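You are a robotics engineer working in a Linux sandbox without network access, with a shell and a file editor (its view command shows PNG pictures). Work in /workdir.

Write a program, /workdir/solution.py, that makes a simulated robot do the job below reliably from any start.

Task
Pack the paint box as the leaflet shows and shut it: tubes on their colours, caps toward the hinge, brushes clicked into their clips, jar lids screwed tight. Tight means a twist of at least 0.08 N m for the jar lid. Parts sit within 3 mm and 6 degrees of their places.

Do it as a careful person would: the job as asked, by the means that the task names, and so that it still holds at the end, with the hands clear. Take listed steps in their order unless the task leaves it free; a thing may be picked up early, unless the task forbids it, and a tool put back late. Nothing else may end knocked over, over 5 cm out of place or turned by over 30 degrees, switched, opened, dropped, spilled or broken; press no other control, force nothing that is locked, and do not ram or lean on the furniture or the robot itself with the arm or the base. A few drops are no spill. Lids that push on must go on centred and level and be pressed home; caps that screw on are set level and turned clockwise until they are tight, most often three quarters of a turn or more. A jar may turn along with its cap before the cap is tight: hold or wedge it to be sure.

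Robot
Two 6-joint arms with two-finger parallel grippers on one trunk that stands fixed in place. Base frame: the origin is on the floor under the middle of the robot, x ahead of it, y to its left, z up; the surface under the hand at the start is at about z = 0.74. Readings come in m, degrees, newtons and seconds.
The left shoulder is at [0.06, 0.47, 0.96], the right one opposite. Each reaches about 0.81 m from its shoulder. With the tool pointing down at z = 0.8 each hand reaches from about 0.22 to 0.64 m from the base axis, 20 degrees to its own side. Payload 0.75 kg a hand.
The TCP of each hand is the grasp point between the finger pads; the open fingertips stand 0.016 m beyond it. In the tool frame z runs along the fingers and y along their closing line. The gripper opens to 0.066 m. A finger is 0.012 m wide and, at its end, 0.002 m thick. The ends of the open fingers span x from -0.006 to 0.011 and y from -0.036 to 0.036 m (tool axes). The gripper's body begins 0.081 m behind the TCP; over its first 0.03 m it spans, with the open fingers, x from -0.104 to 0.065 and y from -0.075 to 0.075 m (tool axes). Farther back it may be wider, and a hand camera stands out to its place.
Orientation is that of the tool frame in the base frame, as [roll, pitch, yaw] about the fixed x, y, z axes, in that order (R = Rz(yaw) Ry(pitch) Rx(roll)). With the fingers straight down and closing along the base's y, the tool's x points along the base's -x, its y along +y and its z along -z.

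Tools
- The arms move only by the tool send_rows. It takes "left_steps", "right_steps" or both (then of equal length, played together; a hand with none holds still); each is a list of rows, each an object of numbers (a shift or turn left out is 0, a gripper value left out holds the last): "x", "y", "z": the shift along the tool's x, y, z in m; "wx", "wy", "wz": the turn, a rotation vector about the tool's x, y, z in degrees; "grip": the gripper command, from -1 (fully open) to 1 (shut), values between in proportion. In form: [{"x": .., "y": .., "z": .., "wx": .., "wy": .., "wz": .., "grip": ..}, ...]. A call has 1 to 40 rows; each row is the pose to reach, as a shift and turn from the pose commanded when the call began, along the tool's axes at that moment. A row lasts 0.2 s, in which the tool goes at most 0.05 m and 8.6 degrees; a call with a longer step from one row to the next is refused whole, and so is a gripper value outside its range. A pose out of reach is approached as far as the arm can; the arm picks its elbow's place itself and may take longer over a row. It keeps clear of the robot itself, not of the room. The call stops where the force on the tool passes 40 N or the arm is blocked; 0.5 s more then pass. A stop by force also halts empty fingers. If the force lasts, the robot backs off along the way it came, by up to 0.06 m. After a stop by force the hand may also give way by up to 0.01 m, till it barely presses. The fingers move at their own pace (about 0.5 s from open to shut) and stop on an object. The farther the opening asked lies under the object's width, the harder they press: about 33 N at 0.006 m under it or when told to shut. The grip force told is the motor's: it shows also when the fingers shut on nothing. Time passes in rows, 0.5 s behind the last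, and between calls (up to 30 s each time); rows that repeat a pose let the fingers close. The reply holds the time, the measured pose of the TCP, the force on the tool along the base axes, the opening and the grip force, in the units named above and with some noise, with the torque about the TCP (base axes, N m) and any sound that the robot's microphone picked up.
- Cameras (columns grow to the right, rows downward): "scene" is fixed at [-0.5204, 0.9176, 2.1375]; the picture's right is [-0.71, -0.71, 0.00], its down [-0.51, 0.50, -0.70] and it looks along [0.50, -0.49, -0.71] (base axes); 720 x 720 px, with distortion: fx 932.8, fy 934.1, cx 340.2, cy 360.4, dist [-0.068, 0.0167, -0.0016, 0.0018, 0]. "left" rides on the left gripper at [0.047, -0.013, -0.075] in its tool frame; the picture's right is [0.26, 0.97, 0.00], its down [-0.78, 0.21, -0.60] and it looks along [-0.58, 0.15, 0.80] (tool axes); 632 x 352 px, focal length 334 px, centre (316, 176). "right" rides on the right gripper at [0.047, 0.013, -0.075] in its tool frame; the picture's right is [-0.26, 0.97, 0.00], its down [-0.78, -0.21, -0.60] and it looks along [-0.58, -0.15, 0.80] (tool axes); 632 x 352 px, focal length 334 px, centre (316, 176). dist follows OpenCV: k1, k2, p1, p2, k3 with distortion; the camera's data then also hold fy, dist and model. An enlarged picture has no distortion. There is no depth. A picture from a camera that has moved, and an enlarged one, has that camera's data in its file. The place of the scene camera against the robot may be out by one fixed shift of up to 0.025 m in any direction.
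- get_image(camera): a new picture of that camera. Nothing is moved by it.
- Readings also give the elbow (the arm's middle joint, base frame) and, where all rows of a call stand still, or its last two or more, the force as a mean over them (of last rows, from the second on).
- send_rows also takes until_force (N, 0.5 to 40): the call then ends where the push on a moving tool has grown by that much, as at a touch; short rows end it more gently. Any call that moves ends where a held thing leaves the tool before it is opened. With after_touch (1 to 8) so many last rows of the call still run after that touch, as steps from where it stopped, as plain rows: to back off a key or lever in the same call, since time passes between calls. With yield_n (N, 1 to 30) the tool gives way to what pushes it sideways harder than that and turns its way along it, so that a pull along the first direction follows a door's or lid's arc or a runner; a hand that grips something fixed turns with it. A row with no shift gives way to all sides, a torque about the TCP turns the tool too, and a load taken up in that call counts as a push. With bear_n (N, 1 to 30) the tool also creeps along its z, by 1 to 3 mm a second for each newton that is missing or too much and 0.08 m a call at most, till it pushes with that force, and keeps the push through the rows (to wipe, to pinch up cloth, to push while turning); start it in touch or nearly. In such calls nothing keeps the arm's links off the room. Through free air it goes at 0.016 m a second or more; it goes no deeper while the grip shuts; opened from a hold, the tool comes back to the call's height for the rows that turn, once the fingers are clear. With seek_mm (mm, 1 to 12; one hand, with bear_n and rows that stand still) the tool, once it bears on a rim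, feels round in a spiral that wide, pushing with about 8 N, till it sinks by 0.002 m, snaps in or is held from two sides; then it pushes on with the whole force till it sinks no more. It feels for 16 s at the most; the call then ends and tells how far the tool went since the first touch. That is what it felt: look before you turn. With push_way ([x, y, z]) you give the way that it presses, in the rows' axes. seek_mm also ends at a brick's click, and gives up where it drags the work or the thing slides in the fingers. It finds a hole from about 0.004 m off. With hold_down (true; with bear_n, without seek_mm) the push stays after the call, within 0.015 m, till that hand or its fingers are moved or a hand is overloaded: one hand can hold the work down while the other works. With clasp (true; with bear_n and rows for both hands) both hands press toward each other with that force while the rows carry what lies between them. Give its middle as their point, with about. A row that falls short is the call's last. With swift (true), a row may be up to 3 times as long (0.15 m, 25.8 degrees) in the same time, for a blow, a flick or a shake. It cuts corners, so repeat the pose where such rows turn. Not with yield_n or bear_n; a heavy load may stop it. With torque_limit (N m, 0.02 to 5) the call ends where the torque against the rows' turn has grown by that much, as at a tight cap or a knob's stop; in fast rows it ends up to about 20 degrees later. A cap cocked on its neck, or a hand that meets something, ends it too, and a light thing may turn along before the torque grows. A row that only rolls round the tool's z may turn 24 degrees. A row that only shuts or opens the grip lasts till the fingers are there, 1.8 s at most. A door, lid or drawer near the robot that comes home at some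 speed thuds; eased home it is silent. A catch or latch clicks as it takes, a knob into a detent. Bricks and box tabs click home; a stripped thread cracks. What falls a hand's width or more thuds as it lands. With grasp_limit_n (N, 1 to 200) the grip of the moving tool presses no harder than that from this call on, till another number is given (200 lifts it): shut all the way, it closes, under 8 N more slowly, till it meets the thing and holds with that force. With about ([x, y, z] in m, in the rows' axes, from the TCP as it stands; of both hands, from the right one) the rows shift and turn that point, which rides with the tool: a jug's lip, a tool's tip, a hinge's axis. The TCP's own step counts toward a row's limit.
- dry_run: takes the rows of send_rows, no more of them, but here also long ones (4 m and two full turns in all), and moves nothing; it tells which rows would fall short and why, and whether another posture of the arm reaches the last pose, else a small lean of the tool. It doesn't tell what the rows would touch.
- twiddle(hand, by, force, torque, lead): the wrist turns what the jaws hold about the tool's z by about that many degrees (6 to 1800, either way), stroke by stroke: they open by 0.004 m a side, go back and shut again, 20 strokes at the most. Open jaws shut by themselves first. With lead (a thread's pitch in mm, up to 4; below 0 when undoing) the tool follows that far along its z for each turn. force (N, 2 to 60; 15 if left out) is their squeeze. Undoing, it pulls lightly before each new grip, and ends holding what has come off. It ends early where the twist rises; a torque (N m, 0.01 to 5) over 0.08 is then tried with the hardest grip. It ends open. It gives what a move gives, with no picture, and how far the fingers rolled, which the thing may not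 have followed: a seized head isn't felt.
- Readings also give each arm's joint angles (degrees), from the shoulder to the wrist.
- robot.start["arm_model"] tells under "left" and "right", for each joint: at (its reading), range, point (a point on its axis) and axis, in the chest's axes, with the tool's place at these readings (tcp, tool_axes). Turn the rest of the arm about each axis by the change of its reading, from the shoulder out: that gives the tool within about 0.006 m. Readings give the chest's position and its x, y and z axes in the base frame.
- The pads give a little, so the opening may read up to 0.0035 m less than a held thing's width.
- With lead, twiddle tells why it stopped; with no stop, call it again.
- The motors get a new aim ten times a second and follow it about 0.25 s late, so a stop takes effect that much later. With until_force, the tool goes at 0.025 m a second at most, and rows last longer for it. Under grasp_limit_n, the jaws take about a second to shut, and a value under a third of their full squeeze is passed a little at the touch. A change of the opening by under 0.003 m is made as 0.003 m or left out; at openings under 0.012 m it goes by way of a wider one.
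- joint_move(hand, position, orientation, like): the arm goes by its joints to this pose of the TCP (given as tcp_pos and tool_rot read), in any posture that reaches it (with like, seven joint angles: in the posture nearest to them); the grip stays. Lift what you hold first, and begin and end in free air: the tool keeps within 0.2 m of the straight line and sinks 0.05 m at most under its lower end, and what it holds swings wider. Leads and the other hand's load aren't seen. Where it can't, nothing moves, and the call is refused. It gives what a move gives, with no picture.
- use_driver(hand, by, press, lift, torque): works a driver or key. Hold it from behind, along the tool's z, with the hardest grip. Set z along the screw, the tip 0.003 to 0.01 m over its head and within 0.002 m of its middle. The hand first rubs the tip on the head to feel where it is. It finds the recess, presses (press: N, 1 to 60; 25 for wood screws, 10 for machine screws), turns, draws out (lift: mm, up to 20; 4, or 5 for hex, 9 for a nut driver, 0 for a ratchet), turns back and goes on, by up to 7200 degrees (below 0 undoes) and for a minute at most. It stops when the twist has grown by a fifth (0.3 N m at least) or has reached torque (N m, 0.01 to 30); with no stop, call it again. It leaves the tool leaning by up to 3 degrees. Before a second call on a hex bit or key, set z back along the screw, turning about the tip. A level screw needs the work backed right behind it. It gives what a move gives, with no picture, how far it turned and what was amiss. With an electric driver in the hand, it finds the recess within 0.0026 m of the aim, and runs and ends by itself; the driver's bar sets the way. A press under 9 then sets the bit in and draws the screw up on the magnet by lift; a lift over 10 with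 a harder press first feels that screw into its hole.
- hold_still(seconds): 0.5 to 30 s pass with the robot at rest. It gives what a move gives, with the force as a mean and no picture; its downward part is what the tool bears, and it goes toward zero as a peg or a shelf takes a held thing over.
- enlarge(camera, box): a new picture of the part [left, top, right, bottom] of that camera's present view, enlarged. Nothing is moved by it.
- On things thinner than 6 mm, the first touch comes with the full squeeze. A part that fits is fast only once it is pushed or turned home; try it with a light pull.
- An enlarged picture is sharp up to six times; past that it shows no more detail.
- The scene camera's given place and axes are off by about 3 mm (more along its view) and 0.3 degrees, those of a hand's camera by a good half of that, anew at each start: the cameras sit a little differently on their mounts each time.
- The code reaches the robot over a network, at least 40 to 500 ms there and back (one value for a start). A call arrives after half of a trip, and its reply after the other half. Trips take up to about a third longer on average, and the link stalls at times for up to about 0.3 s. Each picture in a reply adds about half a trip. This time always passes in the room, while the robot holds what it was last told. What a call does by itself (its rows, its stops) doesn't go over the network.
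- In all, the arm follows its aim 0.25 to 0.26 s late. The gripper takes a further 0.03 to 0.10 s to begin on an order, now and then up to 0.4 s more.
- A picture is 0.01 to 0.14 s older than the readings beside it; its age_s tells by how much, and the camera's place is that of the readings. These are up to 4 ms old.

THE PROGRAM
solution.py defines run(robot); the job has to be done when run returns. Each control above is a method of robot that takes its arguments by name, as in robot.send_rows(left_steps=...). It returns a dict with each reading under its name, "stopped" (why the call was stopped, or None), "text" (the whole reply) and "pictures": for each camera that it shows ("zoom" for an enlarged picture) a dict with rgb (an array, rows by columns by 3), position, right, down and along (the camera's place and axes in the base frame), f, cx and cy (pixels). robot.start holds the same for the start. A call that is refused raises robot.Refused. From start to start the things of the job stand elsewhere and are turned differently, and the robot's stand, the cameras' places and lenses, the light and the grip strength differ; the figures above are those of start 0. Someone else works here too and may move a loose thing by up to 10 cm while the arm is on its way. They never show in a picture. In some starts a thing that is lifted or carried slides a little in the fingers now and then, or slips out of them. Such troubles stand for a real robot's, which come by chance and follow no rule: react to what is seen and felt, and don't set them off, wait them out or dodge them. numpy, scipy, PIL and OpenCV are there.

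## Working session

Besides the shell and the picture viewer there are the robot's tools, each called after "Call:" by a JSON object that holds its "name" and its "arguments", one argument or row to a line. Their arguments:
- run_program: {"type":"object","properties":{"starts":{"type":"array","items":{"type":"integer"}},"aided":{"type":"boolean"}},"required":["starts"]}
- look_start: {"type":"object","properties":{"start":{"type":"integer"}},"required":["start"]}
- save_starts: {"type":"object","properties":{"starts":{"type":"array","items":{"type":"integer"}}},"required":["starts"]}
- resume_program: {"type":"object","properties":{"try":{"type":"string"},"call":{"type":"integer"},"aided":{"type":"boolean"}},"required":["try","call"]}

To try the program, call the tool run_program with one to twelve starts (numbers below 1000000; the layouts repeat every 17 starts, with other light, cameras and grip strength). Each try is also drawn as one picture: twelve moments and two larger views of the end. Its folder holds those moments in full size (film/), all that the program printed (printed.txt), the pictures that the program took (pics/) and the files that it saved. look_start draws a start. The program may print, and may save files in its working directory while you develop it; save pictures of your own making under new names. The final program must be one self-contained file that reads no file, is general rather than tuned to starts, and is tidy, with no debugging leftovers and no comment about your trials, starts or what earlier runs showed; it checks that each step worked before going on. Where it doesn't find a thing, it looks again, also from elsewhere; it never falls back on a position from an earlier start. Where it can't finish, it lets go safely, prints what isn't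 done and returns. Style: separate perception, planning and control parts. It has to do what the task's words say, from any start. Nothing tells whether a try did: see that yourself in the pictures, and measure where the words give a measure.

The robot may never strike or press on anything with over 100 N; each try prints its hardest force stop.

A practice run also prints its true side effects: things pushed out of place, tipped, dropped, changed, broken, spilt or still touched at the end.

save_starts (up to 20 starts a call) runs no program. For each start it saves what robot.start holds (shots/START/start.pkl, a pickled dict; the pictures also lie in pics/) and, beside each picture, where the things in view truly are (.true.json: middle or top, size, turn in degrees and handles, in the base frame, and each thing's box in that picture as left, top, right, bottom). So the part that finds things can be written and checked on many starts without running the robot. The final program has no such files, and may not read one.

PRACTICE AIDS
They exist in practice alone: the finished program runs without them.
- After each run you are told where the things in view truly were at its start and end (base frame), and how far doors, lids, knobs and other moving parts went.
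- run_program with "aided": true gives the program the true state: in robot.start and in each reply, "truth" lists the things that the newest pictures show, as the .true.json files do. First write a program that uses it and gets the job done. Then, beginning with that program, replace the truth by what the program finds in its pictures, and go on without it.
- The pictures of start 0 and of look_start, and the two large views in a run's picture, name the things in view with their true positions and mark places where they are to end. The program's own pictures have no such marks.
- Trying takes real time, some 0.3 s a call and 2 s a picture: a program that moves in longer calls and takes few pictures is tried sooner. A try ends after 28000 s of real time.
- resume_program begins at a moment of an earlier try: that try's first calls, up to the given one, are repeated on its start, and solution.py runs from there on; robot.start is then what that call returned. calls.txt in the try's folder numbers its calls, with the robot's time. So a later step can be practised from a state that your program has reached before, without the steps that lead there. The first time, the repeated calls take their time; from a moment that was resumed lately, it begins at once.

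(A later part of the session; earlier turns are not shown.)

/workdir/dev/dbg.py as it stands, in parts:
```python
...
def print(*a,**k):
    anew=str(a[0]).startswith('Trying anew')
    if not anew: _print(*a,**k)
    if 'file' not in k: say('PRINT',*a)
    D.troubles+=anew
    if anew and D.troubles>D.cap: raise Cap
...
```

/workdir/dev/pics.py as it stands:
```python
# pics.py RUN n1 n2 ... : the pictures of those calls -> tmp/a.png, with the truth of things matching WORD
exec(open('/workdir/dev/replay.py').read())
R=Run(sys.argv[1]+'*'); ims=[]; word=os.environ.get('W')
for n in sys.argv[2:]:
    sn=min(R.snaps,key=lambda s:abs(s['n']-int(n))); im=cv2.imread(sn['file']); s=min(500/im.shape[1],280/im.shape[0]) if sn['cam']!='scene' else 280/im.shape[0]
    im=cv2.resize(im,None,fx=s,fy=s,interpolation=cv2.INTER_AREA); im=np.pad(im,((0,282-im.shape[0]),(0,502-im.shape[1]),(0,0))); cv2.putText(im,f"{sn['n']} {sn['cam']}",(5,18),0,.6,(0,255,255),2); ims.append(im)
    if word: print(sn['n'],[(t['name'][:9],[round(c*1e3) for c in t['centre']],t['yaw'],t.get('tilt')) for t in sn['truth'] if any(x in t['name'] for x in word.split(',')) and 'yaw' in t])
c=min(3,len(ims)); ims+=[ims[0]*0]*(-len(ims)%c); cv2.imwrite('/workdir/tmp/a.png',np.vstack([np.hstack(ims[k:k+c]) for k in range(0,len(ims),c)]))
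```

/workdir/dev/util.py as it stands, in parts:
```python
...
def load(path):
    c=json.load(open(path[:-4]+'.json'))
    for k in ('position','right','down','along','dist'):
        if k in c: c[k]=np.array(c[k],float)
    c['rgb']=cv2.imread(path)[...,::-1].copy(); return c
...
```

```bash
cd /workdir; cat dev/seg.sh; dev/seg.sh 031_start0 715 910 200 | head -150
```

```text
#!/bin/bash
# seg.sh RUNDIRPREFIX from to [width]
awk -F'[][]' -v a=$2 -v b=$3 '$2+0>=a && $2+0<=b' /workdir/runs/$1*/log.txt | sed 's/  */ /g' | cut -c1-${4:-170}
[715] grip 0.0 -> 32.8
[719] twist False spin 154 tips [312.5 -87. 780.5]
[720] grip 41.8 -> 41.8
[725] boxfit right 0.95 333 [-0.2 0.2 0.1 0. 0. 0. ] err [ 4.4 0.2 0.1 -0.2]
[725] ok lid sup 1.00 n 61 col 0.83 sh 1.00 [312. -89.9 784.2] err [ 4. 0.1 -0.8 -0.4]
[728] settled [ 1.9 0.7 -0.1] 0.3
[729] boxfit right 0.93 349 [ 0.1 0.1 0.3 0. 0. -0. ] err [ 4.4 -0.1 0.3 -0.3]
[729] ok lid sup 1.00 n 81 col 0.81 sh 1.00 [312. -90.1 784.6] err [ 4. -0.1 -0.4 -0.4]
[730] settled [-0.1 -0.7 0.1] 0.2
[731] grip 0.0 -> 33.0
[735] twist False spin 154 tips [311.7 -88.6 779.3]
[736] grip 42.0 -> 42.0
[741] boxfit right 0.93 358 [-0.3 0.1 0.2 0. 0.1 -0. ] err [ 4.4 0.3 0.2 -0.3]
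[741] ok lid sup 1.00 n 62 col 0.80 sh 1.00 [311.7 -89.8 783. ] err [ 3.7 0.2 1. -0.4]
[744] settled [-0.5 0.2 -0.3] 0.1
[745] boxfit right 0.91 332 [-0.1 -0.1 0. 0. 0.1 -0. ] err [ 4.2 0.1 0. -0.3]
[745] ok lid sup 1.00 n 80 col 0.79 sh 1.00 [311.2 -89.9 782.2] err [ 3.2 0.1 0.2 -0.4]
[748] settled [-0.8 0.5 0.7] 0.2
[749] grip 0.0 -> 33.0
[751] ! send_rows ['stopped in row 10 (right hand): the torque grew by the amount asked; the commanded pose is now the measured one']
[756] twist True spin -6 tips [308.6 -95.4 776.4]
[757] grip 42.0 -> 41.8
[760] boxfit right 0.93 572 [ 0.1 0. 0.1 -0.1 0. -0. ] err [ 4.3 -0.1 0.1 -0.3]
[760] is_down True 1.00 [116.3 -67.4 41.3] [-0.9 -0.8 -5.5 -0. ] tilt 0
[760] screwed True [-0.9 -0.8 -5.5 -0. ] tilt 0
[760] ===== pack lid 0 t=1284 real=1096
[760] take lid right [ 407. -341.4 745. ] tilt 0 [ 20. 27. 115. -0. 37. 20.]
[762] ok lid sup 1.00 n 53 col 0.77 sh 0.96 [ 402. -336.3 745. ] err [ 4. -0.3 -0. 0.3]
[765] settled [-0.5 0.6 0.2] 0.3
[766] ok lid sup 1.00 n 82 col 0.77 sh 1.00 [ 402.3 -336.6 745. ] err [ 4.3 -0.6 -0. 0.3]
[767] settled [-0.5 0.8 0.2] 0.2
[768] grip 0.0 -> 32.8
[771] boxfit None 0.96 434 [ 0.2 -0.3 1.5 -0.3 -0.4 -0.2] err [ 4. -0.2 1.5 -0.5]
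[772] boxfit right 0.92 320 [ 0. -0.3 0.2 -0. 0.1 0.1] err [ 4. -0. 0.2 -0.2]
[772] held 1.00 71 [-0.1 -0.1 -0. 0. -0. -0. ] est [-0.5 0.7 43. -0. ] true [-1. 0.3 43.5 0. ] tilt 1
[775] settled [0.8 0.9 0.7] 0.4
[776] boxfit right 0.96 246 [-0.2 0.1 0. -0. 0. -0.1] err [ 4.4 0.2 0. -0.3]
[776] held 1.00 69 [ 0.1 -0. -0. 0. -0. -0.1] est [-0.6 0.8 12.7 -0.5] true [-1. 0.3 13.5 0. ] tilt 0
[779] settled [0.3 0.3 0.1] 0.3
[781] lowered True [0.2 1.3 1.8]
[782] grip 42.8 -> 42.8
[785] boxfit right 0.94 374 [ 0.1 -0.1 -0.2 -0.1 0. 0. ] err [ 4.2 -0. -0.2 -0.3]
[785] ok lid sup 0.98 n 55 col 0.89 sh 0.99 [365. -86.6 787.3] err [ 4. -0.6 -0.7 -0.2]
[787] boxfit right 0.91 536 [ 0.2 -0. -0.4 -0. -0. -0.1] err [ 4.3 -0.2 -0.4 -0.3]
[787] ok lid sup 1.00 n 44 col 0.84 sh 1.00 [364.9 -86.2 787.3] err [ 3.9 -0.2 -0.7 -0.2]
[789] boxfit right 0.93 430 [ 0.1 -0. -0.2 -0. 0. -0. ] err [ 4.3 -0.1 -0.2 -0.3]
[789] ok lid sup 0.98 n 44 col 0.84 sh 1.00 [365.1 -86.1 787.2] err [ 4.1 -0.1 -0.8 -0.2]
[789] packed lid False [-2.4 0.6 -0.2 0.1] true [-3. 0.3 0.5 0. ] tilt 9
[789] ===== pack lid 1 t=1328 real=1135
[791] boxfit right 0.91 572 [-0.1 0.3 0.1 -0. 0. -0.1] err [ 4.6 0.1 0.1 -0.4]
[791] ok lid sup 1.00 n 42 col 0.86 sh 1.00 [365.3 -85.9 787.1] err [ 4.3 0.1 -0.9 -0.2]
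[791] take lid right [365.3 -85.9 787.1] tilt 0 [ 51. 38. 83. -0. 58. 139.]
[793] boxfit right 0.94 392 [ 0.2 -0.2 0.2 -0. -0. 0. ] err [ 4.1 -0.2 0.2 -0.2]
[793] ok lid sup 0.95 n 58 col 0.88 sh 1.00 [364.6 -87.2 786.8] err [ 3.6 -1.2 -1.2 -0.2]
[795] settled [ 0.2 0.6 -0.6] 0.3
[796] boxfit right 0.92 313 [-0.1 0. 0.3 0. 0. 0. ] err [ 4.3 0.1 0.3 -0.3]
[796] ok lid sup 0.98 n 82 col 0.87 sh 1.00 [365. -87. 787.5] err [ 4. -1. -0.5 -0.2]
[799] settled [ 0.7 -1.5 -0.7] 0.4
[800] grip 0.0 -> 32.8
[803] boxfit None 0.94 450 [ 0. 0. 1.5 -0.2 -0.4 -0.2] err [ 4.3 -0. 1.5 -0.5]
[804] boxfit right 0.92 317 [ 0.1 -0.2 0.5 -0.1 0. 0. ] err [ 4.1 -0.1 0.5 -0.2]
[804] held 1.00 73 [-0. -0.3 -0.4 0. -0. 0. ] est [ 0.5 0.4 42.3 -0.1] true [-0. 0.2 43.5 0. ] tilt 3
[807] settled [ 0.6 -0.6 -0.2] 0.3
[808] boxfit right 0.95 247 [ 0.2 0.1 -0.1 -0. 0. 0.1] err [ 4.4 -0.2 -0.1 -0.2]
[808] held 0.99 74 [ 0.2 -0. -0.3 0. -0. 0. ] est [ 0.4 0.2 12.7 0.2] true [-0. 0.2 13.5 -0. ] tilt 3
[811] settled [0.1 0.9 3.4] 0.4
[812] lowered False [-0.3 0.8 6.9]
[814] boxfit right 0.92 248 [-0.1 -0.2 -0.1 0. -0. 0.1] err [ 4.1 0.1 -0.1 -0.2]
[814] held 1.00 73 [ 0.1 0.2 -2. -0.1 -1.1 0.5] est [-0.7 0.8 12.3 -0.5] true [-1. 0.3 13.5 0. ] tilt 3
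[817] settled [2.3 1.7 4.3] 0.8
[818] lowered False [3.2 2.8 8.3]
[820] boxfit right 0.96 238 [-0.1 0. 0. 0. -0. 0. ] err [ 4.1 0.1 0. -0.2]
[820] held 1.00 71 [-0.6 -0.1 -0.5 0. -0. 0. ] est [ 1.8 -1.8 8.8 0.1] true [ 0.9 -1.8 10.5 0. ] tilt 1
[823] settled [0.7 1.8 3.5] 0.4
[824] lowered False [ 1. -0.5 5.8]
[826] boxfit right 0.92 236 [ 0.1 -0. 0.1 0. 0. -0. ] err [ 4.1 0.1 0.1 -0.2]
[826] held 1.00 68 [-0.9 -0.1 -2.1 0.1 4. 0.4] est [ 1.1 -0.2 10.2 -0.3] true [-0. 0.2 11.5 0. ] tilt 6
[829] settled [-0.2 -0.9 -1.9] 0.1
[831] lowered True [-0.2 0.5 -1.2]
[832] grip 42.5 -> 42.5
[835] boxfit right 0.92 339 [-0. -0.1 0. -0. 0. 0. ] err [ 4. 0.1 0. -0.2]
[835] ok lid sup 0.97 n 67 col 0.87 sh 1.00 [364. -89.1 785.9] err [ 4. -0.1 -1.1 -0.2]
[835] packed lid True [ 0.1 -0.4 -1.6 0. ] true [-0.1 -0.8 -0.5 0. ] tilt 0
[835] ===== screw 0 t=1383 real=1195
[838] boxfit right 0.94 365 [ 0.2 0.2 -0.1 -0. -0. -0.1] err [ 4.2 -0.1 -0.1 -0.3]
[838] ok lid sup 1.00 n 63 col 0.83 sh 1.00 [364.1 -88.7 786.2] err [ 4.1 0.3 -0.8 -0.2]
[841] settled [-0.3 -0.1 -0.1] 0.4
[842] boxfit right 0.94 595 [-0. -0.1 -0.1 -0. 0. -0. ] err [ 4. 0. -0.1 -0.3]
[842] ok lid sup 0.95 n 80 col 0.80 sh 1.00 [363.8 -88.6 786.3] err [ 3.8 0.4 -0.7 -0.2]
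[844] settled [ 0.6 0.8 -0.3] 0.3
[845] grip 0.0 -> 33.3
[846] PRINT Trying anew: the fingers have lost their hold in turning.
[846] recover (s,*a,**k) File "solution.py", line 1935, in twist if spin_by(angle, math.ceil(angle / 6.7), torque_limit=torque, bear_n=3) or felt() > torque: ~~~~~~~^^^^^^^^^^^^^^^^^^^^^^^^^^^^^^^^^^^
[848] grip 38.5 -> 39.0
[851] boxfit None 0.96 432 [-0.1 0.3 1.5 -0.3 -0.4 -0.2] err [ 4.4 0.2 1.5 -0.5]
[851] ===== screw 1 t=1413 real=1221
[853] boxfit right 0.91 434 [-0.2 0.5 0. -0. 0. -0. ] err [ 4.6 0.2 0. -0.3]
[853] ok lid sup 0.88 n 52 col 0.87 sh 1.00 [365.8 -79.6 788.6] err [ 3.8 0.4 -2.4 -0.2]
[855] boxfit right 0.88 655 [ 0.4 0. -0. -0. -0. -0. ] err [ 4.2 -0.3 -0. -0.3]
[855] ok lid sup 1.00 n 44 col 0.84 sh 1.00 [365.5 -80.2 788.2] err [ 3.5 -0.2 -2.8 -0.2]
[858] boxfit left 0.87 644 [-0.1 -0.1 -0.1 0.1 -0. -0.2] err [ 4.1 0.1 -0.1 -0.5]
[858] ok lid sup 1.00 n 50 col 0.87 sh 1.00 [365.4 -80.2 787.2] err [ 3.4 -0.2 -3.8 -0.3]
[858] ===== pack lid 1 t=1437 real=1236
[860] boxfit left 0.87 651 [ 0.2 -0.2 -0.1 0.1 -0. -0.2] err [ 4.1 -0.2 -0.1 -0.5]
[860] ok lid sup 1.00 n 48 col 0.87 sh 1.00 [365.5 -80.6 787.2] err [ 3.5 -0.6 -3.8 -0.3]
[860] take lid right [365.5 -80.6 787.2] tilt 0 [ 52. 39. 82. -0. 59. 140.]
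[863] boxfit right 0.94 405 [-0.2 0.4 0.1 -0.1 0. 0. ] err [ 4.7 0.2 0.1 -0.3]
[863] ok lid sup 0.98 n 63 col 0.88 sh 1.00 [365.5 -80.2 789.2] err [ 3.5 -0.2 -1.8 -0.3]
[865] settled [0.4 1. 0.2] 0.2
[866] boxfit right 0.94 341 [-0.1 0.1 0.1 -0.1 0. 0. ] err [ 4.5 0.2 0.1 -0.3]
[866] ok lid sup 1.00 n 76 col 0.89 sh 1.00 [365.4 -80.4 790.3] err [ 3.4 -0.4 -0.7 -0.3]
[869] settled [-1.3 0.6 0. ] 0.4
[870] grip 0.0 -> 33.0
[873] boxfit None 0.93 458 [ 0.1 -0.4 1.5 -0.2 -0.4 -0.2] err [ 4. -0. 1.5 -0.5]
[874] boxfit right 0.91 316 [-0. -0. -0.2 -0. 0. 0.1] err [ 4.4 0.1 -0.2 -0.2]
[874] held 0.95 75 [-0.9 -0.5 -0.3 0. -0. 0. ] est [ 3.6 -1.1 43.5 -0.1] true [ 1.9 -0.9 44.5 -0. ] tilt 12
[877] settled [-0.1 6. 3.7] 1.2
[878] boxfit right 0.94 268 [ 0. -0.1 0.3 0. 0. 0.1] err [ 4.3 0. 0.3 -0.2]
[878] held 0.99 73 [ 2.4 -0. -2. -0. -5.5 -0.1] est [-6.9 0.2 17. 0.3] true [-7. 0.5 16.5 0. ] tilt 26
[881] settled [-1.7 7.8 7. ] 1.4
[882] lowered False [-1.6 9.5 8.1]
[884] boxfit right 0.93 266 [-0. -0.1 -0. 0.1 0. -0. ] err [ 4.2 0.1 -0. -0.3]
[884] held 0.90 73 [ 2.2 0.5 -1.4 -0.1 -4.6 -0. ] est [-3.5 -2.9 15.8 0.3] true [-4.1 -2.6 15.5 0. ] tilt 41
[887] settled [-1.4 7.2 4.2] 1.0
[888] lowered False [-1.9 8.4 6.8]
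[890] boxfit right 0.62 388 [-0.5 -1.2 -0. -0. -0.1 0.5] err [ 3. 8.5 -0. 0.2]
[890] held 0.65 80 [-1. -0.2 0.1 -0. -0. -0.1] est [ 1. -1.2 8. 0.3] true [-9.1 -0.5 9.5 0. ] tilt 56
[893] settled [ 0.9 -0.3 -0.5] 0.3
[895] lowered True [ 0.5 1.9 -0.4]
[896] grip 42.5 -> 42.5
[899] boxfit right 0.56 245 [ 0.1 -1.8 -1. 0.1 0.1 0.4] err [ 2.5 7.9 -1. 0.1]
[899] NO lid sup 0.35 n 23 col 0.02 sh 0.15 [361.3 -84.8 787.2] err [-1.7 -6.8 11.2 0.5]
[899] NO lid sup 0.53 n 34 col 0.04 sh 0.35 [366.5 -92.4 786.8] err [ 3.5 -14.4 10.8 0.5]
[901] boxfit right 0.52 462 [-0.2 -0.9 0.1 -0. -0. 0.4] err [3.4 8.2 0.1 0.1]
[903] boxfit right 0.45 409 [ 3.2 -0.9 -0.2 -0. -0. 0.3] err [ 3.5 4.9 -0.2 0.1]
[903] packed lid False [-3.2 0.6 -0.4 -0.2] true [-19. 2.9 -11.5 -0. ] tilt 82
[903] screwed False [-19. 2.9 -11.5 -0. ] tilt 82
[903] ===== screw 2 t=1503 real=1305
[905] boxfit right 0.42 422 [ 2.4 -0.9 -0.7 0. -0.1 0.4] err [ 3.4 5.6 -0.7 0.1]
[908] boxfit right 0.45 662 [ 0.2 -1.2 -0.5 -0. -0. 0.6] err [ 3.1 7.8 -0.5 0.3]
[910] boxfit right 0.58 458 [-0.1 -0.1 0.1 -0. -0. 0.4] err [4.2 8.2 0.1 0.1]
[910] ===== pack lid 2 t=1522 real=1317
```

```bash
cd /workdir; W=jar python3 dev/pics.py 031_start0 760 772 776 785 789 796 804 808 814 835 842 853
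```

```text
760 [('wax jar', [307, -90, 766], 2.0, 0), ('wax jar', [361, -89, 766], 1.0, 0), ('jar lid', [307, -90, 782], -94.0, 0), ('jar lid', [398, -336, 745], 125.0, 0)]
772 [('wax jar', [307, -90, 766], 2.0, 0), ('wax jar', [361, -89, 766], 1.0, 0), ('jar lid', [307, -90, 782], -94.0, 0), ('jar lid', [361, -88, 831], 36.0, 1)]
776 [('wax jar', [307, -90, 766], 2.0, 0), ('wax jar', [361, -89, 766], 1.0, 0), ('jar lid', [307, -90, 782], -94.0, 0), ('jar lid', [361, -88, 801], 37.0, 0)]
785 [('wax jar', [307, -90, 766], 2.0, 0), ('wax jar', [361, -89, 766], 1.0, 0), ('jar lid', [307, -90, 782], -94.0, 0), ('jar lid', [361, -86, 788], 36.0, 9)]
789 [('wax jar', [307, -90, 766], 2.0, 0), ('wax jar', [361, -89, 766], 1.0, 0), ('jar lid', [307, -90, 782], -94.0, 0), ('jar lid', [361, -86, 788], 36.0, 9)]
796 [('wax jar', [307, -90, 766], 2.0, 0), ('wax jar', [361, -89, 766], 1.0, 0), ('jar lid', [307, -90, 782], -94.0, 0), ('jar lid', [361, -86, 788], 36.0, 9)]
804 [('wax jar', [307, -90, 766], 2.0, 0), ('wax jar', [361, -90, 810], 1.0, 3), ('jar lid', [307, -90, 782], -94.0, 0), ('jar lid', [361, -89, 831], 38.0, 3)]
808 [('wax jar', [307, -90, 766], 2.0, 0), ('wax jar', [360, -90, 780], 2.0, 3), ('jar lid', [307, -90, 782], -94.0, 0), ('jar lid', [361, -89, 801], 39.0, 3)]
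814 [('wax jar', [307, -90, 766], 2.0, 0), ('wax jar', [362, -88, 780], 2.0, 3), ('jar lid', [307, -90, 782], -94.0, 0), ('jar lid', [361, -88, 801], 38.0, 3)]
835 [('wax jar', [307, -90, 766], 2.0, 0), ('wax jar', [360, -89, 766], 2.0, 0), ('jar lid', [307, -90, 782], -94.0, 0), ('jar lid', [360, -89, 787], 41.0, 0)]
842 [('wax jar', [307, -90, 766], 2.0, 0), ('wax jar', [360, -89, 766], 2.0, 0), ('jar lid', [307, -90, 782], -94.0, 0), ('jar lid', [360, -89, 787], 41.0, 0)]
853 [('wax jar', [307, -90, 766], 2.0, 0), ('wax jar', [361, -85, 771], 1.0, 16), ('jar lid', [307, -90, 782], -94.0, 0), ('jar lid', [362, -80, 791], -4.0, 16)]
```

View /workdir/tmp/a.png

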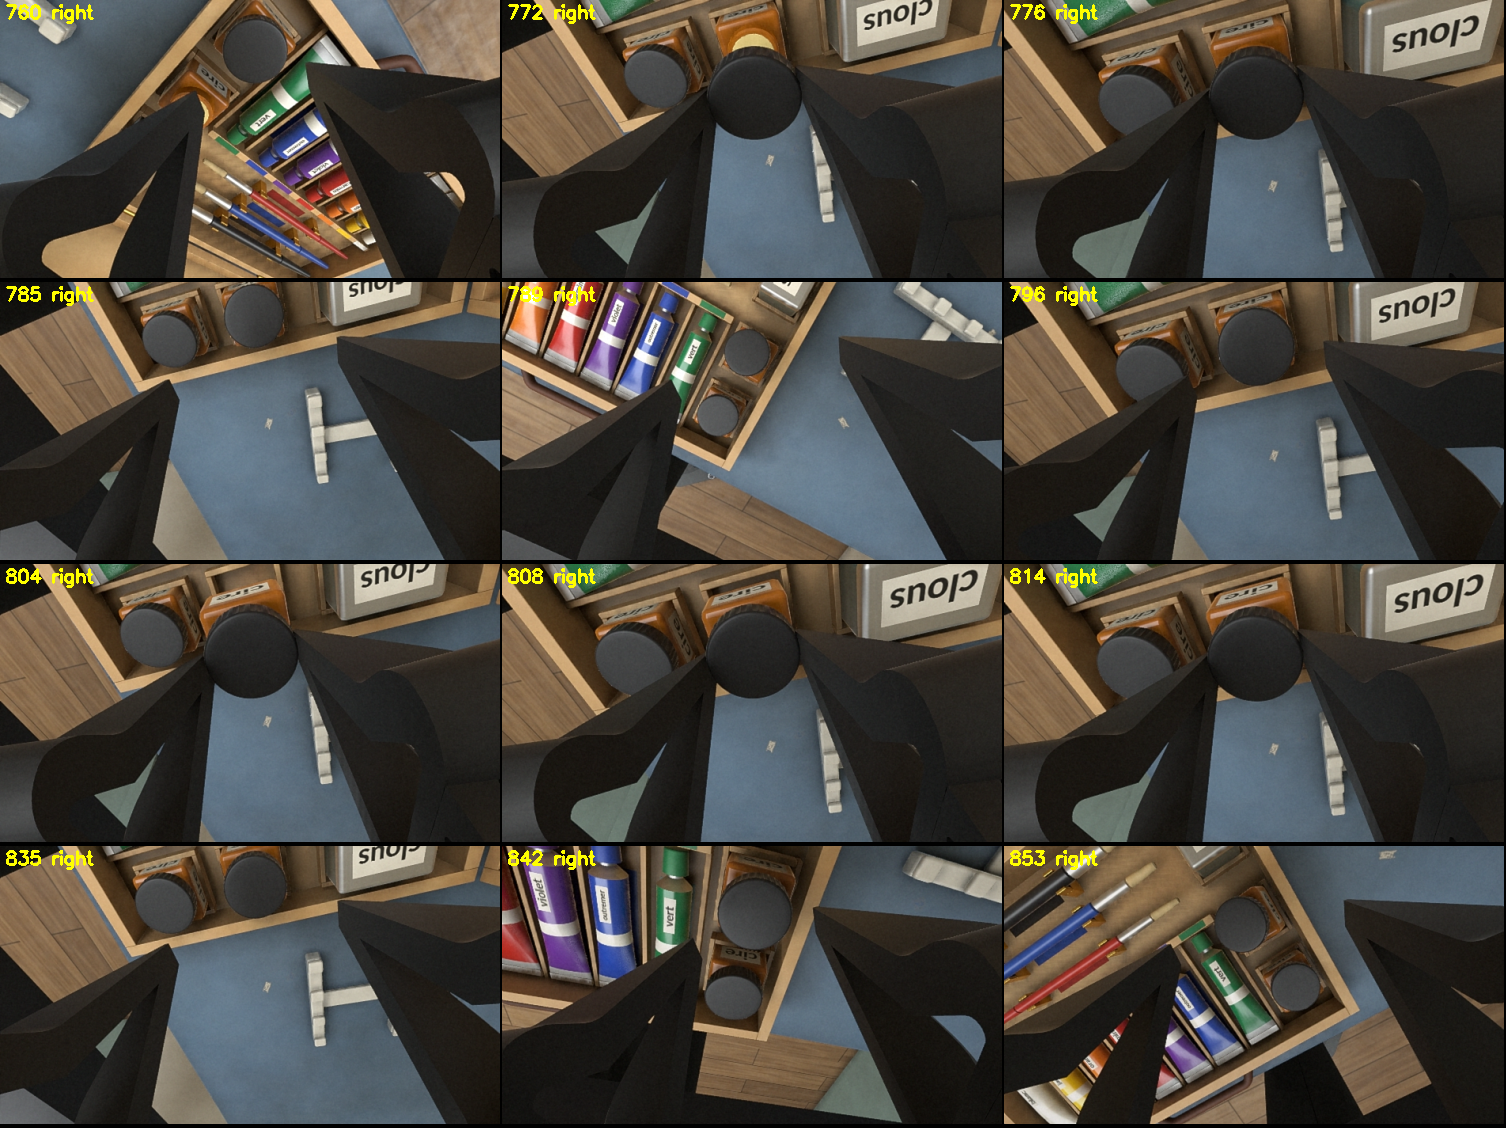

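```bash
cd /workdir; ls runs/031_start0 | head; sed -n '844,849p' runs/031_start0/calls.txt | cut -c1-700; python3 - <<'E'
import pickle,numpy as np
S=pickle.load(open('runs/031_start0/snaps.pkl','rb'))
for s in S:
    if s['n'] in (714,729,745,842,851):
        r=s['readings']; print(s['n'],r['right_tcp_pos'],r['right_tool_rot'],r['right_contact_force'],r['right_wrist_torque'],r['right_joint angles'] if 'right_joint angles' in r else list(r))
E
```

```text
calls.txt
film
film.png
log.txt
marks.pkl
pics
printed.txt
snaps.pkl
solution.py
844 1401.0 s send_rows
845 1403.0 s send_rows
846 1407.8 s send_rows
847 1408.6 s joint_move
848 1409.8 s send_rows
849 1412.2 s send_rows
729 [0.3124, -0.0917, 0.8273] [177.8, -0.1, 36.5] [-2.6, -3.2, 1.7] [-0.2, 0.2, -0.01] [57.2, 30.6, 0.0, 91.9, -2.5, 58.2, -158.0]
745 [0.3097, -0.092, 0.826] [177.7, 0.0, 36.8] [7.2, 10.7, -3.4] [0.03, 0.05, -0.02] [57.5, 30.5, 0.0, 92.3, -2.6, 58.1, -158.0]
842 [0.362, -0.091, 0.8294] [177.9, 0.2, 31.9] [-0.5, -1.4, -5.3] [-0.16, 0.08, -0.02] [52.2, 35.5, 0.0, 82.4, -2.2, 62.9, -158.7]
851 [0.3688, -0.0871, 0.8349] [-177.9, -1.6, -48.4] [-1.5, -1.6, 0.0] [-0.04, 0.09, -0.03] [51.9, 34.7, 0.0, 82.8, -2.3, 60.8, -78.6]
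```

```bash
cd /workdir; grep -n "=====" runs/031_start0/log.txt | cut -c1-80 | tail -22; dev/seg.sh 031_start0 480 700 170 | grep -v boxfit | head -130
```

```text
212:[301] ===== pack blue tube 2 t=585 real=475
240:[336] ===== pack blue tube 3 t=639 real=522
255:[351] ===== pack green tube 0 t=667 real=545
280:[386] ===== pack blue tube 0 t=724 real=592
305:[418] ===== pack red brush 0 t=789 real=649
328:[453] ===== pack blue brush 0 t=843 real=689
355:[491] ===== pack black brush 0 t=895 real=731
380:[527] ===== pack tin 0 t=952 real=777
399:[553] ===== pack jar 0 t=985 real=804
422:[585] ===== pack jar 0 t=1027 real=843
471:[657] ===== pack jar 1 t=1111 real=920
490:[684] ===== pack lid 0 t=1143 real=947
509:[707] ===== screw 0 t=1180 real=979
541:[760] ===== pack lid 0 t=1284 real=1096
564:[789] ===== pack lid 1 t=1328 real=1135
599:[835] ===== screw 0 t=1383 real=1195
611:[851] ===== screw 1 t=1413 real=1221
618:[858] ===== pack lid 1 t=1437 real=1236
653:[903] ===== screw 2 t=1503 real=1305
657:[910] ===== pack lid 2 t=1522 real=1317
682:[950] ===== pack lid 0 t=1654 real=1407
707:[989] ===== pack lid 1 t=1781 real=1489
[481] grip 3.0 -> 3.5
[484] settled [ 0.2 -0.7 -0.1] 0.2
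[488] ! send_rows ['heard: snap', 'stopped in row 1 (right hand): the held thing left the tool; the commanded pose is now the measured one']
[488] click_in True [ 1.8 -10.4 -11.5]
[491] ok blue brush sup 0.92 n 90 col 0.79 sh 0.67 [427.6 57.2 765.5] err [ 3.6 0.2 -0.5 -0.1]
[491] packed blue brush True [-0.3 0.1 -0. 0.2] true [0.3 1.2 0.5 0. ] tilt 1
[491] ===== pack black brush 0 t=895 real=731
[493] ok black brush sup 0.96 n 147 col 0.47 sh 0.84 [ 440.2 -225.3 757.2] err [ 3.8 -0.4 0.3 0.1]
[493] take black brush right [ 438.8 -225.4 757.3] tilt 28 [23. 48. 76. 22. 76. 10.]
[495] ok black brush sup 0.95 n 125 col 0.47 sh 0.59 [ 438.8 -225.6 757.5] err [ 3.8 -0.7 0.5 0.1]
[498] settled [ 0.2 2. -0.4] 0.5
[499] ok black brush sup 0.91 n 180 col 0.47 sh 0.64 [ 438.4 -225.4 757.5] err [ 3.3 -0.5 0.5 0. ]
[502] settled [0. 0.8 1.4] 0.1
[503] grip 0.0 -> 9.7
[507] held 0.82 147 [ 0.1 -0.2 0.2 0. 0.1 -0.4] est [ 0.9 0.4 49.5 -0.1] true [ 2.2 1.1 49.5 -1. ] tilt 0
[510] settled [ 0.8 -3.3 -1.2] 0.5
[511] held 0.78 150 [-0.4 -0. 0.2 0. 0.1 -0. ] est [ 3.8 0.8 16.8 -0.2] true [ 5.2 2. 17.5 -1. ] tilt 1
[514] settled [ 0.2 -0.9 -2.1] 0.3
[515] lowered True [-0.3 -1.5 -0.4]
[516] grip 17.5 -> 17.5
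[518] grip 3.0 -> 3.2
[521] settled [ 0.1 -0.7 -2.1] 0.5
[523] ! send_rows ['heard: snap']
[524] click_in True [-1.7 0.2 8.1]
[527] ok black brush sup 0.62 n 99 col 0.19 sh 0.62 [457.6 59.5 766.5] err [ 2.8 -0.1 0.5 -0.1]
[527] packed black brush True [-0.3 -0.6 -0. 0.2] true [ 0.2 1.2 -0.5 0. ] tilt 1
[527] ===== pack tin 0 t=952 real=777
[528] take tin right [ 282.8 -290.2 759. ] tilt 8 [ 35. 17. 129. 8. 40. 32.]
[530] ok tin sup 1.00 n 120 col 0.77 sh 0.94 [ 279. -286. 759.] err [ 4. -1. -0. 0.6]
[533] settled [-1.4 -0.3 -1.1] 0.4
[534] ok tin sup 0.95 n 230 col 0.82 sh 1.00 [ 278.9 -286.3 759. ] err [ 3.9 -1.3 0. 0.5]
[536] settled [ 0.1 0.7 -0.1] 0.4
[537] grip 0.0 -> 49.3
[541] held 0.90 258 [ 0.6 -0.1 -0.2 0.1 0.2 -0.2] est [-0.4 1.2 44.9 -0.2] true [ 0.4 0.2 45. -1. ] tilt 1
[544] settled [-0. -2.4 -1.1] 0.6
[545] held 0.88 258 [ 0. -0. -0.1 0.1 0.2 0.2] est [ 2.5 -0.3 20.6 -0.2] true [ 2.3 -0.8 21. -1. ] tilt 0
[547] settled [0.1 0.2 0.6] 0.3
[549] lowered True [0.7 0.5 1.9]
[550] grip 54.3 -> 54.2
[553] ok tin sup 0.84 n 135 col 0.67 sh 0.93 [435.3 -86.9 767. ] err [ 5.3 -0.9 -0. -0.6]
[553] packed tin True [-0.1 1.4 -0. -0.4] true [-0.6 0.3 0. 0. ] tilt 0
[553] ===== pack jar 0 t=985 real=804
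[553] take jar right [ 589.2 -458.7 758. ] tilt 0 [ 1. 49. 68. 0. 62. 9.]
[555] ok jar sup 1.00 n 103 col 0.82 sh 0.95 [ 582.5 -452.2 758. ] err [ 4.5 -0.2 -0. 0.6]
[558] settled [-1.7 1.2 -3. ] 0.7
[559] ok jar sup 0.97 n 192 col 0.79 sh 1.00 [ 582.4 -452.4 757.9] err [ 4.4 -0.4 -0.1 1.4]
[562] settled [-1. 1.1 -1.5] 0.3
[563] grip 0.0 -> 33.3
[567] held 0.89 167 [-1.4 -0.3 -0. 0.1 0.1 -0.2] est [ 2. 5.6 49.4 0.1] true [ 0.3 5.2 51. -1. ] tilt 1
[570] settled [2. 0. 0.5] 0.9
[571] held 0.89 167 [-0.1 -0. 0.1 0.1 0. 0.1] est [ 0. 2. 21.6 0.4] true [-1.8 2.2 23. 0. ] tilt 1
[573] settled [ 0.5 -0. 0.5] 0.2
[574] lowered False [-0.1 0.1 9.6]
[576] held 0.85 170 [-0.2 0. -0. 0.1 0.2 -0. ] est [ 0.1 0.5 21. -0. ] true [-1.9 0.2 22. -1. ] tilt 0
[579] settled [ 1.2 -1.6 0.6] 0.3
[581] lowered True [ 0.5 -0.3 0.1]
[582] grip 39.3 -> 39.3
[585] ok jar sup 0.85 n 122 col 0.58 sh 0.98 [311.6 -90.2 766. ] err [ 3.6 -0.2 -0. 0.4]
[585] packed jar True [-0.4 0. -0. -0.4] true [-0.9 0.2 0. -1. ] tilt 0
[585] ===== pack jar 0 t=1027 real=843
[585] take jar right [ 450.1 -419.2 758. ] tilt 0 [ 7. 28. 111. 0. 41. 157.]
[587] ok jar sup 1.00 n 101 col 0.85 sh 0.94 [ 450.7 -420. 758. ] err [ 3.7 -0. -0. 0.2]
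[590] settled [ 0.1 3.2 -1.5] 0.6
[591] ok jar sup 0.99 n 165 col 0.79 sh 1.00 [ 450.8 -420. 757.9] err [ 3.8 -0. -0.1 0.7]
[594] settled [-0.6 0.9 -0.8] 0.5
[595] grip 0.0 -> 33.3
[599] held 0.90 170 [-0.7 -0.4 0.3 -0.1 0.1 -0.2] est [ 2.4 5.5 48.8 -0.1] true [ 1.1 5.2 50. -1. ] tilt 2
[602] settled [ 2.5 -0.9 0.9] 0.7
[603] held 0.91 166 [-0.1 -0. 0.2 -0. -0. -0. ] est [ 0.9 2.9 22. 0.2] true [ 0.1 3.2 23. 0. ] tilt 1
[606] settled [ 0.2 -1.6 1.8] 0.3
[607] lowered False [ 1.1 -0.3 9.6]
[609] held 0.90 169 [-0.1 -0. 0.1 -0.1 0. 0.2] est [ 1.2 -0.2 22.3 -0.2] true [-0. 0.2 24. -1. ] tilt 1
[612] settled [ 0.6 -0. 0.9] 0.7
[613] lowered False [ 1.1 2.4 10.4]
[615] held 0.89 167 [-0. -0. 0. -0. -0. 0.1] est [ 1.1 0.4 20.2 -0.5] true [-0. 0.2 22. -1. ] tilt 0
[618] settled [ 1.5 -0.8 -1.1] 0.2
[619] lowered False [ 0.7 -0. 10.4]
[621] held 0.89 172 [-0. 0. -0. 0. 0.1 0. ] est [-2.2 -0.3 22.3 0. ] true [-3. 0.3 24. 0. ] tilt 0
[624] settled [0.6 0.1 0.1] 0.2
[625] lowered False [ 0.5 -0.4 10. ]
[627] held 0.89 167 [ 0. 0. -0. 0. -0. -0.1] est [ 1.9 0.2 22.7 0.2] true [ 1. 0.2 24. 0. ] tilt 0
[629] settled [-0.6 0.4 -0.1] 0.3
[630] lowered False [ 0.3 1. 10. ]
[632] held 0.91 165 [-0. -0. 0. -0. -0. 0.1] est [ 1.7 0.2 21.9 0.2] true [ 1. 0.2 23. 0. ] tilt 0
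[634] settled [-0.1 0.1 -0.3] 0.2
[635] lowered False [ 0. -0.2 10. ]
[637] held 0.89 168 [ 0. 0. -0. 0. 0.1 0. ] est [-1. -0.4 23.4 0.1] true [-2.1 -0.7 25. 0. ] tilt 1
[639] settled [-0.3 -0.1 -0.2] 0.1
[640] lowered False [ 0.8 0.7 10.4]
[642] held 0.82 175 [ 0. 0. -0. 0. 0.2 -0.1] est [-2.2 0.4 19.8 0.3] true [-3. 0.3 21. 0. ] tilt 0
[643] settled [-0.5 -0.1 0.3] 0.3
[644] lowered False [2.1 1.1 9.8]
[645] PRINT Trying anew: the jar doesn't go in.
[645] recover , in attempt if step(*arguments, count): ~~~~^^^^^^^^^^^^^^^^^^^ File "solution.py", line 2522, in g r=f(s,*a,**k) File "solution.py", line 2284, in pack se
[651] held 0.93 169 [ 0.2 -0. -0.3 0. 0.2 0.1] est [334.6 71.7 25.5 28.6] true [334.7 71.6 26. 28. ] tilt 2
[654] grip 39.3 -> 39.3
[657] ok jar sup 0.97 n 120 col 0.81 sh 0.93 [ 450.2 -420.4 758. ] err [ 3.2 -0.4 -0. 0.6]
[657] ===== pack jar 1 t=1111 real=920
[657] take jar right [ 450.2 -420.4 758. ] tilt 0 [ 7. 28. 111. -0. 41. 156.]
[659] ok jar sup 0.97 n 120 col 0.83 sh 0.95 [ 450.2 -420.4 758. ] err [ 3.2 -0.4 -0. 0.6]
[662] settled [-1.6 0.3 -1.6] 0.5
[663] ok jar sup 0.96 n 166 col 0.79 sh 1.00 [ 450.4 -420.7 757.9] err [ 3.4 -0.7 -0.1 0.8]
[666] settled [-2.2 -0.6 -0.4] 0.3
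[667] grip 0.0 -> 33.3
[671] held 0.89 161 [-0.4 -0.4 0.3 -0.1 0.1 -0. ] est [-1.7 -1.6 42.6 0.2] true [-2.1 -1.7 44. 0. ] tilt 0
[674] settled [1.7 0. 0.4] 0.1
[675] held 0.83 166 [-0.1 -0.1 0.2 0.1 0. -0. ] est [ 0.5 1.6 22.1 0. ] true [-1. 1.3 24. 0. ] tilt 0
[678] settled [ 0.8 -0.2 0.1] 0.1
[680] lowered True [ 0.3 -0.6 0.6]
[681] grip 39.3 -> 39.3
[684] ok jar sup 0.77 n 111 col 0.60 sh 0.97 [364. -89.3 766. ] err [ 3. -0.3 -0. -0. ]
[684] packed jar True [ 0.2 -0.4 -0. -0.8] true [-0. 0.2 0. -1. ] tilt 0
[684] ===== pack lid 0 t=1143 real=947
[684] take lid right [ 602.1 -245.7 745. ] tilt 12 [ 26. 57. 57. -11. 60. -119.]
[687] ok lid sup 0.98 n 62 col 0.73 sh 1.00 [ 596.2 -241.5 745. ] err [ 4.2 0.5 -0. 0.3]
[688] settled [ 0.6 -0.1 -0.4] 0.3
[689] ok lid sup 1.00 n 83 col 0.68 sh 1.00 [ 596.4 -241.5 744.9] err [ 4.4 0.5 -0.1 0.3]
[691] settled [-0.1 0.5 -0. ] 0.3
[692] grip 0.0 -> 32.8
[696] held 1.00 80 [-0.1 -0.1 0.3 0. 0. -0. ] est [ 0.7 -3.3 42.5 -0. ] true [-0. -3.8 42.5 -0. ] tilt 1
[697] settled [ 0. -0.5 0.1] 0.2
[698] held 0.93 81 [-0.1 0.1 0. 0. -0. -0. ] est [ 0.2 -0.1 12. -0. ] true [ 0.1 0.2 12.5 -0. ] tilt 1
```

```bash
cd /workdir; for r in 031_start12 031_start0; do dev/seg.sh $r 30 420 150 | grep -E "take .* tube|held|packed|grip|lowered" | sed -E 's/held [0-9.]+ [0-9]+ \[[^]]*\]/held/' | head -90; echo; done; python3 -c "
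import json;t=json.load(open('shots/0/pics/'+sorted(__import__('os').listdir('shots/0/pics'))[-1]));print([x for x in (t if isinstance(t,list) else t['things']) if 'tube' in x['name']][0])"
```

```text
[44] take white tube left [474.6 275.9 749.5] tilt 20 [-20. 31. 110. -29. 25. 9.]
[53] grip 0.0 -> 20.7
[57] held est [ 2.6 0.2 45. 0.4] true [ 2.5 -0.4 45.5 1. ] tilt 1
[61] held est [ 0.4 -0.1 21.3 -0.1] true [ 0.5 -1.4 21.5 0. ] tilt 1
[66] lowered True [-0.2 -0.6 1.8]
[67] grip 24.7 -> 20.7
[68] grip 24.7 -> 20.7
[75] packed white tube False [ 0.6 -0.2 1.8 0.1] true [ 1.6 1.6 -0.5 -2. ] tilt 30
[80] take white tube left [327.7 194.8 757.5] tilt 16 [-51. 34. 100. 11. 59. 121.]
[89] grip 0.0 -> 19.2
[93] held est [-3. -1. 42.2 -1.5] true [-2.6 -2.3 40.5 -1. ] tilt 19
[97] held est [-0.7 -0.8 18.9 -0.2] true [ 0.5 -1.4 17.5 0. ] tilt 19
[101] lowered True [0.2 0.1 1.6]
[102] grip 23.2 -> 22.8
[105] packed white tube True [-1.1 -0.7 0. 4. ] true [-0.5 -0.3 -0.5 1. ] tilt 30
[105] take yellow tube left [417.1 379. 749.3] tilt 0 [-14. 26. 117. -0. 37. 42.]
[113] grip 0.0 -> 21.0
[117] held est [ 0.6 0.6 44.7 0.1] true [ 1.6 0.4 45.5 0. ] tilt 1
[119] held est [ 0.1 0.1 20.3 0. ] true [ 0.5 -0.5 20.5 0. ] tilt 0
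[124] lowered True [-0.7 0.7 -0.5]
[125] grip 25.0 -> 23.4
[126] grip 25.0 -> 23.4
[129] packed yellow tube True [-0.8 0.2 -0. -0.6] true [-0.5 -0.5 -0.5 0. ] tilt 0
[129] take orange tube left [669.6 204.3 749.3] tilt 22 [-22. 66. 39. -9. 54. -66.]
[139] grip 0.0 -> 20.7
[144] held est [ 3.4 -1. 42.7 0.1] true [ 3.5 -0.8 43.5 0. ] tilt 2
[147] held est [ 0.3 -0.6 21.3 0.5] true [ 0.5 -0.7 22.5 1. ] tilt 2
[153] lowered True [0.3 0.2 0.9]
[154] grip 24.1 -> 23.1
[155] grip 24.1 -> 23.1
[162] packed orange tube False [-0.3 0.8 1. -0.1] true [-3.4 0.5 -0.5 1. ] tilt 30
[164] take orange tube left [323. 135.5 757.5] tilt 22 [-57. 44. 82. 12. 73. 115.]
[239] take red tube left [273.5 344.6 749.3] tilt 8 [-38. 14. 143. 16. 28. 139.]
[246] grip 0.0 -> 21.0
[250] held est [-0.8 -0.4 41.4 -0.1] true [-0.5 -0.8 42.5 0. ] tilt 0
[254] held est [-1.9 -0.4 20. 0.3] true [-1.5 -1.8 21.5 0. ] tilt 1
[260] lowered True [-0.5 -0.9 -0.5]
[261] grip 25.0 -> 23.7
[262] grip 25.0 -> 23.7
[265] packed red tube True [ 0.2 -1.4 -0. -0. ] true [ 0.5 -1.8 -0.5 0. ] tilt 0
[265] take purple tube left [314.7 284. 749.3] tilt 0 [-37. 20. 129. 0. 30. -37.]
[271] grip 0.0 -> 20.7
[275] held est [ 0.1 -1.3 42.5 0.1] true [ 0.6 -1. 42.5 0. ] tilt 0
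[279] held est [ 0.4 -0. 21.3 -0.2] true [ 0.6 0. 21.5 0. ] tilt 0
[286] lowered True [ 1. 0.4 -0. ]
[287] grip 24.7 -> 23.7
[288] grip 24.7 -> 23.7
[291] packed purple tube True [-1.3 1.2 -0. -0.9] true [-0.3 2. -0.5 0. ] tilt 0
[291] take blue tube left [369.2 542.6 749.3] tilt 0 [ 13. 20. 129. -0. 31. 5.]
[298] grip 0.0 -> 21.0
[302] held est [ 1.9 -0.6 42.9 0.8] true [ 2.6 0.8 43.5 1. ] tilt 0
[306] held est [-0.8 -0.2 22.2 -0. ] true [-0.4 0.9 22.5 0. ] tilt 0
[312] lowered True [ 0.2 0.7 -0.2]
[313] grip 25.0 -> 23.7
[314] grip 25.0 -> 23.7
[317] packed blue tube True [-1.4 0.4 -0. -0.8] true [-0.4 0.9 -0.5 0. ] tilt 0
[318] take green tube left [269.6 490. 749.4] tilt 8 [ 2. 13. 145. 1. 30. 94.]
[326] grip 0.0 -> 21.0
[330] held est [ 0.6 1.7 41.9 -0.2] true [ 0.7 1.7 42.5 0. ] tilt 0
[333] held est [-0.3 -0.3 20.5 0. ] true [-0.4 -0.3 21.5 0. ] tilt 0
[339] lowered True [-0.4 -1. 0.2]
[340] grip 25.0 -> 23.7
[341] grip 25.0 -> 23.7
[344] packed green tube True [ 0. -1.5 -0. 0.4] true [ 0.6 -0.3 -0.5 0. ] tilt 0

[58] grip 0.0 -> 33.3
[61] held est [305.3 -43.7 38.5 24.8] true [305.6 -42.7 38. 25. ] tilt 0
[64] grip 39.3 -> 39.3
[80] grip 0.0 -> 35.7
[94] grip 51.0 -> 50.8
[98] take white tube left [348.5 229.4 749.4] tilt 16 [-44. 35. 101. 12. 57. -60.]
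[107] grip 0.0 -> 20.5
[111] held est [-0.7 0.2 42.6 0.1] true [-0.5 -0.3 42.5 1. ] tilt 2
[113] held est [-0.2 0.3 21. -0.1] true [ 0.5 -0.4 21.5 0. ] tilt 2
[120] lowered True [-0.3 0.1 0.9]
[121] grip 24.5 -> 21.5
[122] grip 24.5 -> 21.5
[125] packed white tube True [ 0.5 -1.5 -0. -0.4] true [ 0.4 -2.4 -0.5 0. ] tilt 0
[125] take yellow tube left [422.4 466.1 749.3] tilt 0 [ -1. 26. 117. -0. 37. -132.]
[132] grip 0.0 -> 20.8
[137] held est [ 3.4 1.8 42.6 0.2] true [ 3.6 2.4 43.5 0. ] tilt 0
[141] held est [-1.4 -0.2 20.6 0.3] true [-1.5 -0.5 21.5 1. ] tilt 0
[146] lowered True [-0.7 0.2 -0.8]
[147] grip 24.8 -> 21.7
[148] grip 24.8 -> 21.7
[151] packed yellow tube True [-1.5 -0.6 -0. -1. ] true [-0.5 -0.5 -0.5 0. ] tilt 0
[151] take orange tube left [331.5 294.4 749.3] tilt 0 [-32. 23. 124. -0. 33. -18.]
[160] grip 0.0 -> 20.8
[164] held est [-0.9 0.5 44.8 0.6] true [-0.5 -0.6 45.5 1. ] tilt 0
[168] held est [-0.4 0.3 20.7 0.2] true [-0.5 -0.6 21.5 0. ] tilt 0
[174] lowered True [ 0.6 -1.9 0.9]
[175] grip 24.8 -> 24.0
[178] packed orange tube True [ 1.3 -0. -0. -0.1] true [ 0.5 -0.7 -0.5 0. ] tilt 0
[178] take red tube left [492.3 219. 749.3] tilt 25 [-35. 34. 107. 35. 19. 143.]
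[186] grip 0.0 -> 21.3
[190] held est [-1.5 0.3 44. 0.2] true [-1.4 0.2 44.5 0. ] tilt 0
[194] held est [-1.2 2.1 20.7 -0.1] true [-1.3 2.2 21.5 0. ] tilt 0
[201] lowered True [ 0.2 -1. 0.4]
[202] grip 25.3 -> 23.0
[203] grip 25.3 -> 23.0
[206] packed red tube True [ 1.2 -0. -0. 0.1] true [ 0.6 0.2 -0.5 0. ] tilt 0
[206] take purple tube left [291.1 436.7 749.3] tilt 8 [ -2. 14. 143. -17. 26. -145.]
[215] grip 0.0 -> 21.0
[220] held est [-1. -1.6 42.5 0.1] true [-1.4 -0.9 43.5 1. ] tilt 0
[222] held est [-0.9 0.3 21.3 -0. ] true [-1.4 1.1 21.5 1. ] tilt 0
[227] lowered True [-1.2 -0.2 0.5]
[228] grip 25.0 -> 24.5
[231] packed purple tube True [-0.1 -0.7 -0. 0.3] true [ 0.6 -1. -0.5 0. ] tilt 0
[231] take blue tube left [664.3 185.7 749.2] tilt 35 [-21. 61. 53. -25. 36. 42.]
[240] grip 0.0 -> 21.0
[245] held est [-0.9 -4.1 45.8 -0.7] true [-0.6 -7.1 47.5 -1. ] tilt 2
[249] held est [-0.8 -0.3 20.6 -0.4] true [ 0.5 -4.1 22.5 0. ] tilt 3
[256] lowered True [1.4 0. 1.7]
[257] grip 25.0 -> 21.0
[258] grip 25.0 -> 21.0
[266] packed blue tube False [-1. -3.3 -0. 1. ] true [-0.5 -2.1 -0.5 0. ] tilt 0
[268] take blue tube right [324. -16.3 757.5] tilt 29 [52. 39. 96. 41. 28. 16.]
[279] grip 0.0 -> 20.0
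[283] held est [ 2.5 2. 43.7 1.6] true [ 1.7 1.8 43.5 1. ] tilt 0
[287] held est [ 1.6 -0. 19. 0. ] true [ 1.6 -0.2 19.5 0. ] tilt 1
[291] lowered True [0.4 1.3 1.2]
[292] grip 23.8 -> 22.5
[293] grip 23.8 -> 22.7
[301] packed blue tube False [-2.5 -0. -0. 6.2] true [-2.4 -0. 0.5 5. ] tilt 3
[303] take blue tube right [325.6 -13.3 757.5] tilt 8 [57. 46. 76. 7. 52. 46.]
[313] grip 0.0 -> 20.8
[317] held est [-1.2 1.8 46.1 -1.2] true [-1.3 1.9 46.5 -1. ] tilt 9
[321] held est [ 0.2 0.4 19.6 -0.2] true [-0.4 -0.1 20.5 0. ] tilt 9
[328] lowered True [-1.2 -1.7 -0.2]
[329] grip 24.8 -> 24.5
[336] packed blue tube False [ 2.3 -1.8 -0. -0.2] true [ 2.5 -2.2 0.5 -1. ] tilt 4
[338] take blue tube right [323.5 -17.6 757.5] tilt 8 [57. 45. 78. 6. 51. 52.]
[346] grip 0.0 -> 24.5
[348] grip 32.5 -> 32.5
[351] take green tube left [660.6 316.8 749.3] tilt 14 [-12. 58. 53. -6. 55. 55.]
[361] grip 0.0 -> 21.0
[365] held est [ 0.8 1.4 42.5 0.8] true [ 0.8 3.7 44.5 0. ] tilt 0
[369] held est [-0.2 0.1 21.7 0.1] true [-0.3 1.7 23.5 0. ] tilt 0
[373] lowered False [ 2.5 -2.2 6. ]
[375] held est [ 0.2 1. 22.6 1. ] true [-0.3 1.7 23.5 0. ] tilt 6
[381] lowered True [-0.2 -1. 0.9]
[382] grip 24.8 -> 21.5
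[383] grip 24.8 -> 21.5
[386] packed green tube True [ 0.4 1.2 -0. 0.3] true [ 0.7 0.7 -0.5 0. ] tilt 0
[391] take blue tube left [323.7 -18.2 757.5] tilt 8 [-60. 49. 69. -5. 55. 125.]
[402] grip 0.0 -> 21.7
[406] held est [-1.8 0.3 40.4 0.1] true [-2.3 1. 40.5 0. ] tilt 2
[410] held est [-0.2 -1.6 20. -0. ] true [-0.4 -1.1 20.5 -1. ] tilt 2
[414] lowered True [-0.3 1.2 -0.1]
[415] grip 24.8 -> 24.5
[418] packed blue tube True [-1.6 -0.2 -0. 1. ] true [-1.4 -0.1 -0.5 0. ] tilt 0

{'name': 'white paint tube', 'centre': [0.344, 0.23, 0.749], 'size': [0.027, 0.098, 0.019], 'yaw': -82.0, 'tilt': 0, 'foot_top_z': [0.74, 0.759], 'box': [254, 445, 300, 476]}
```

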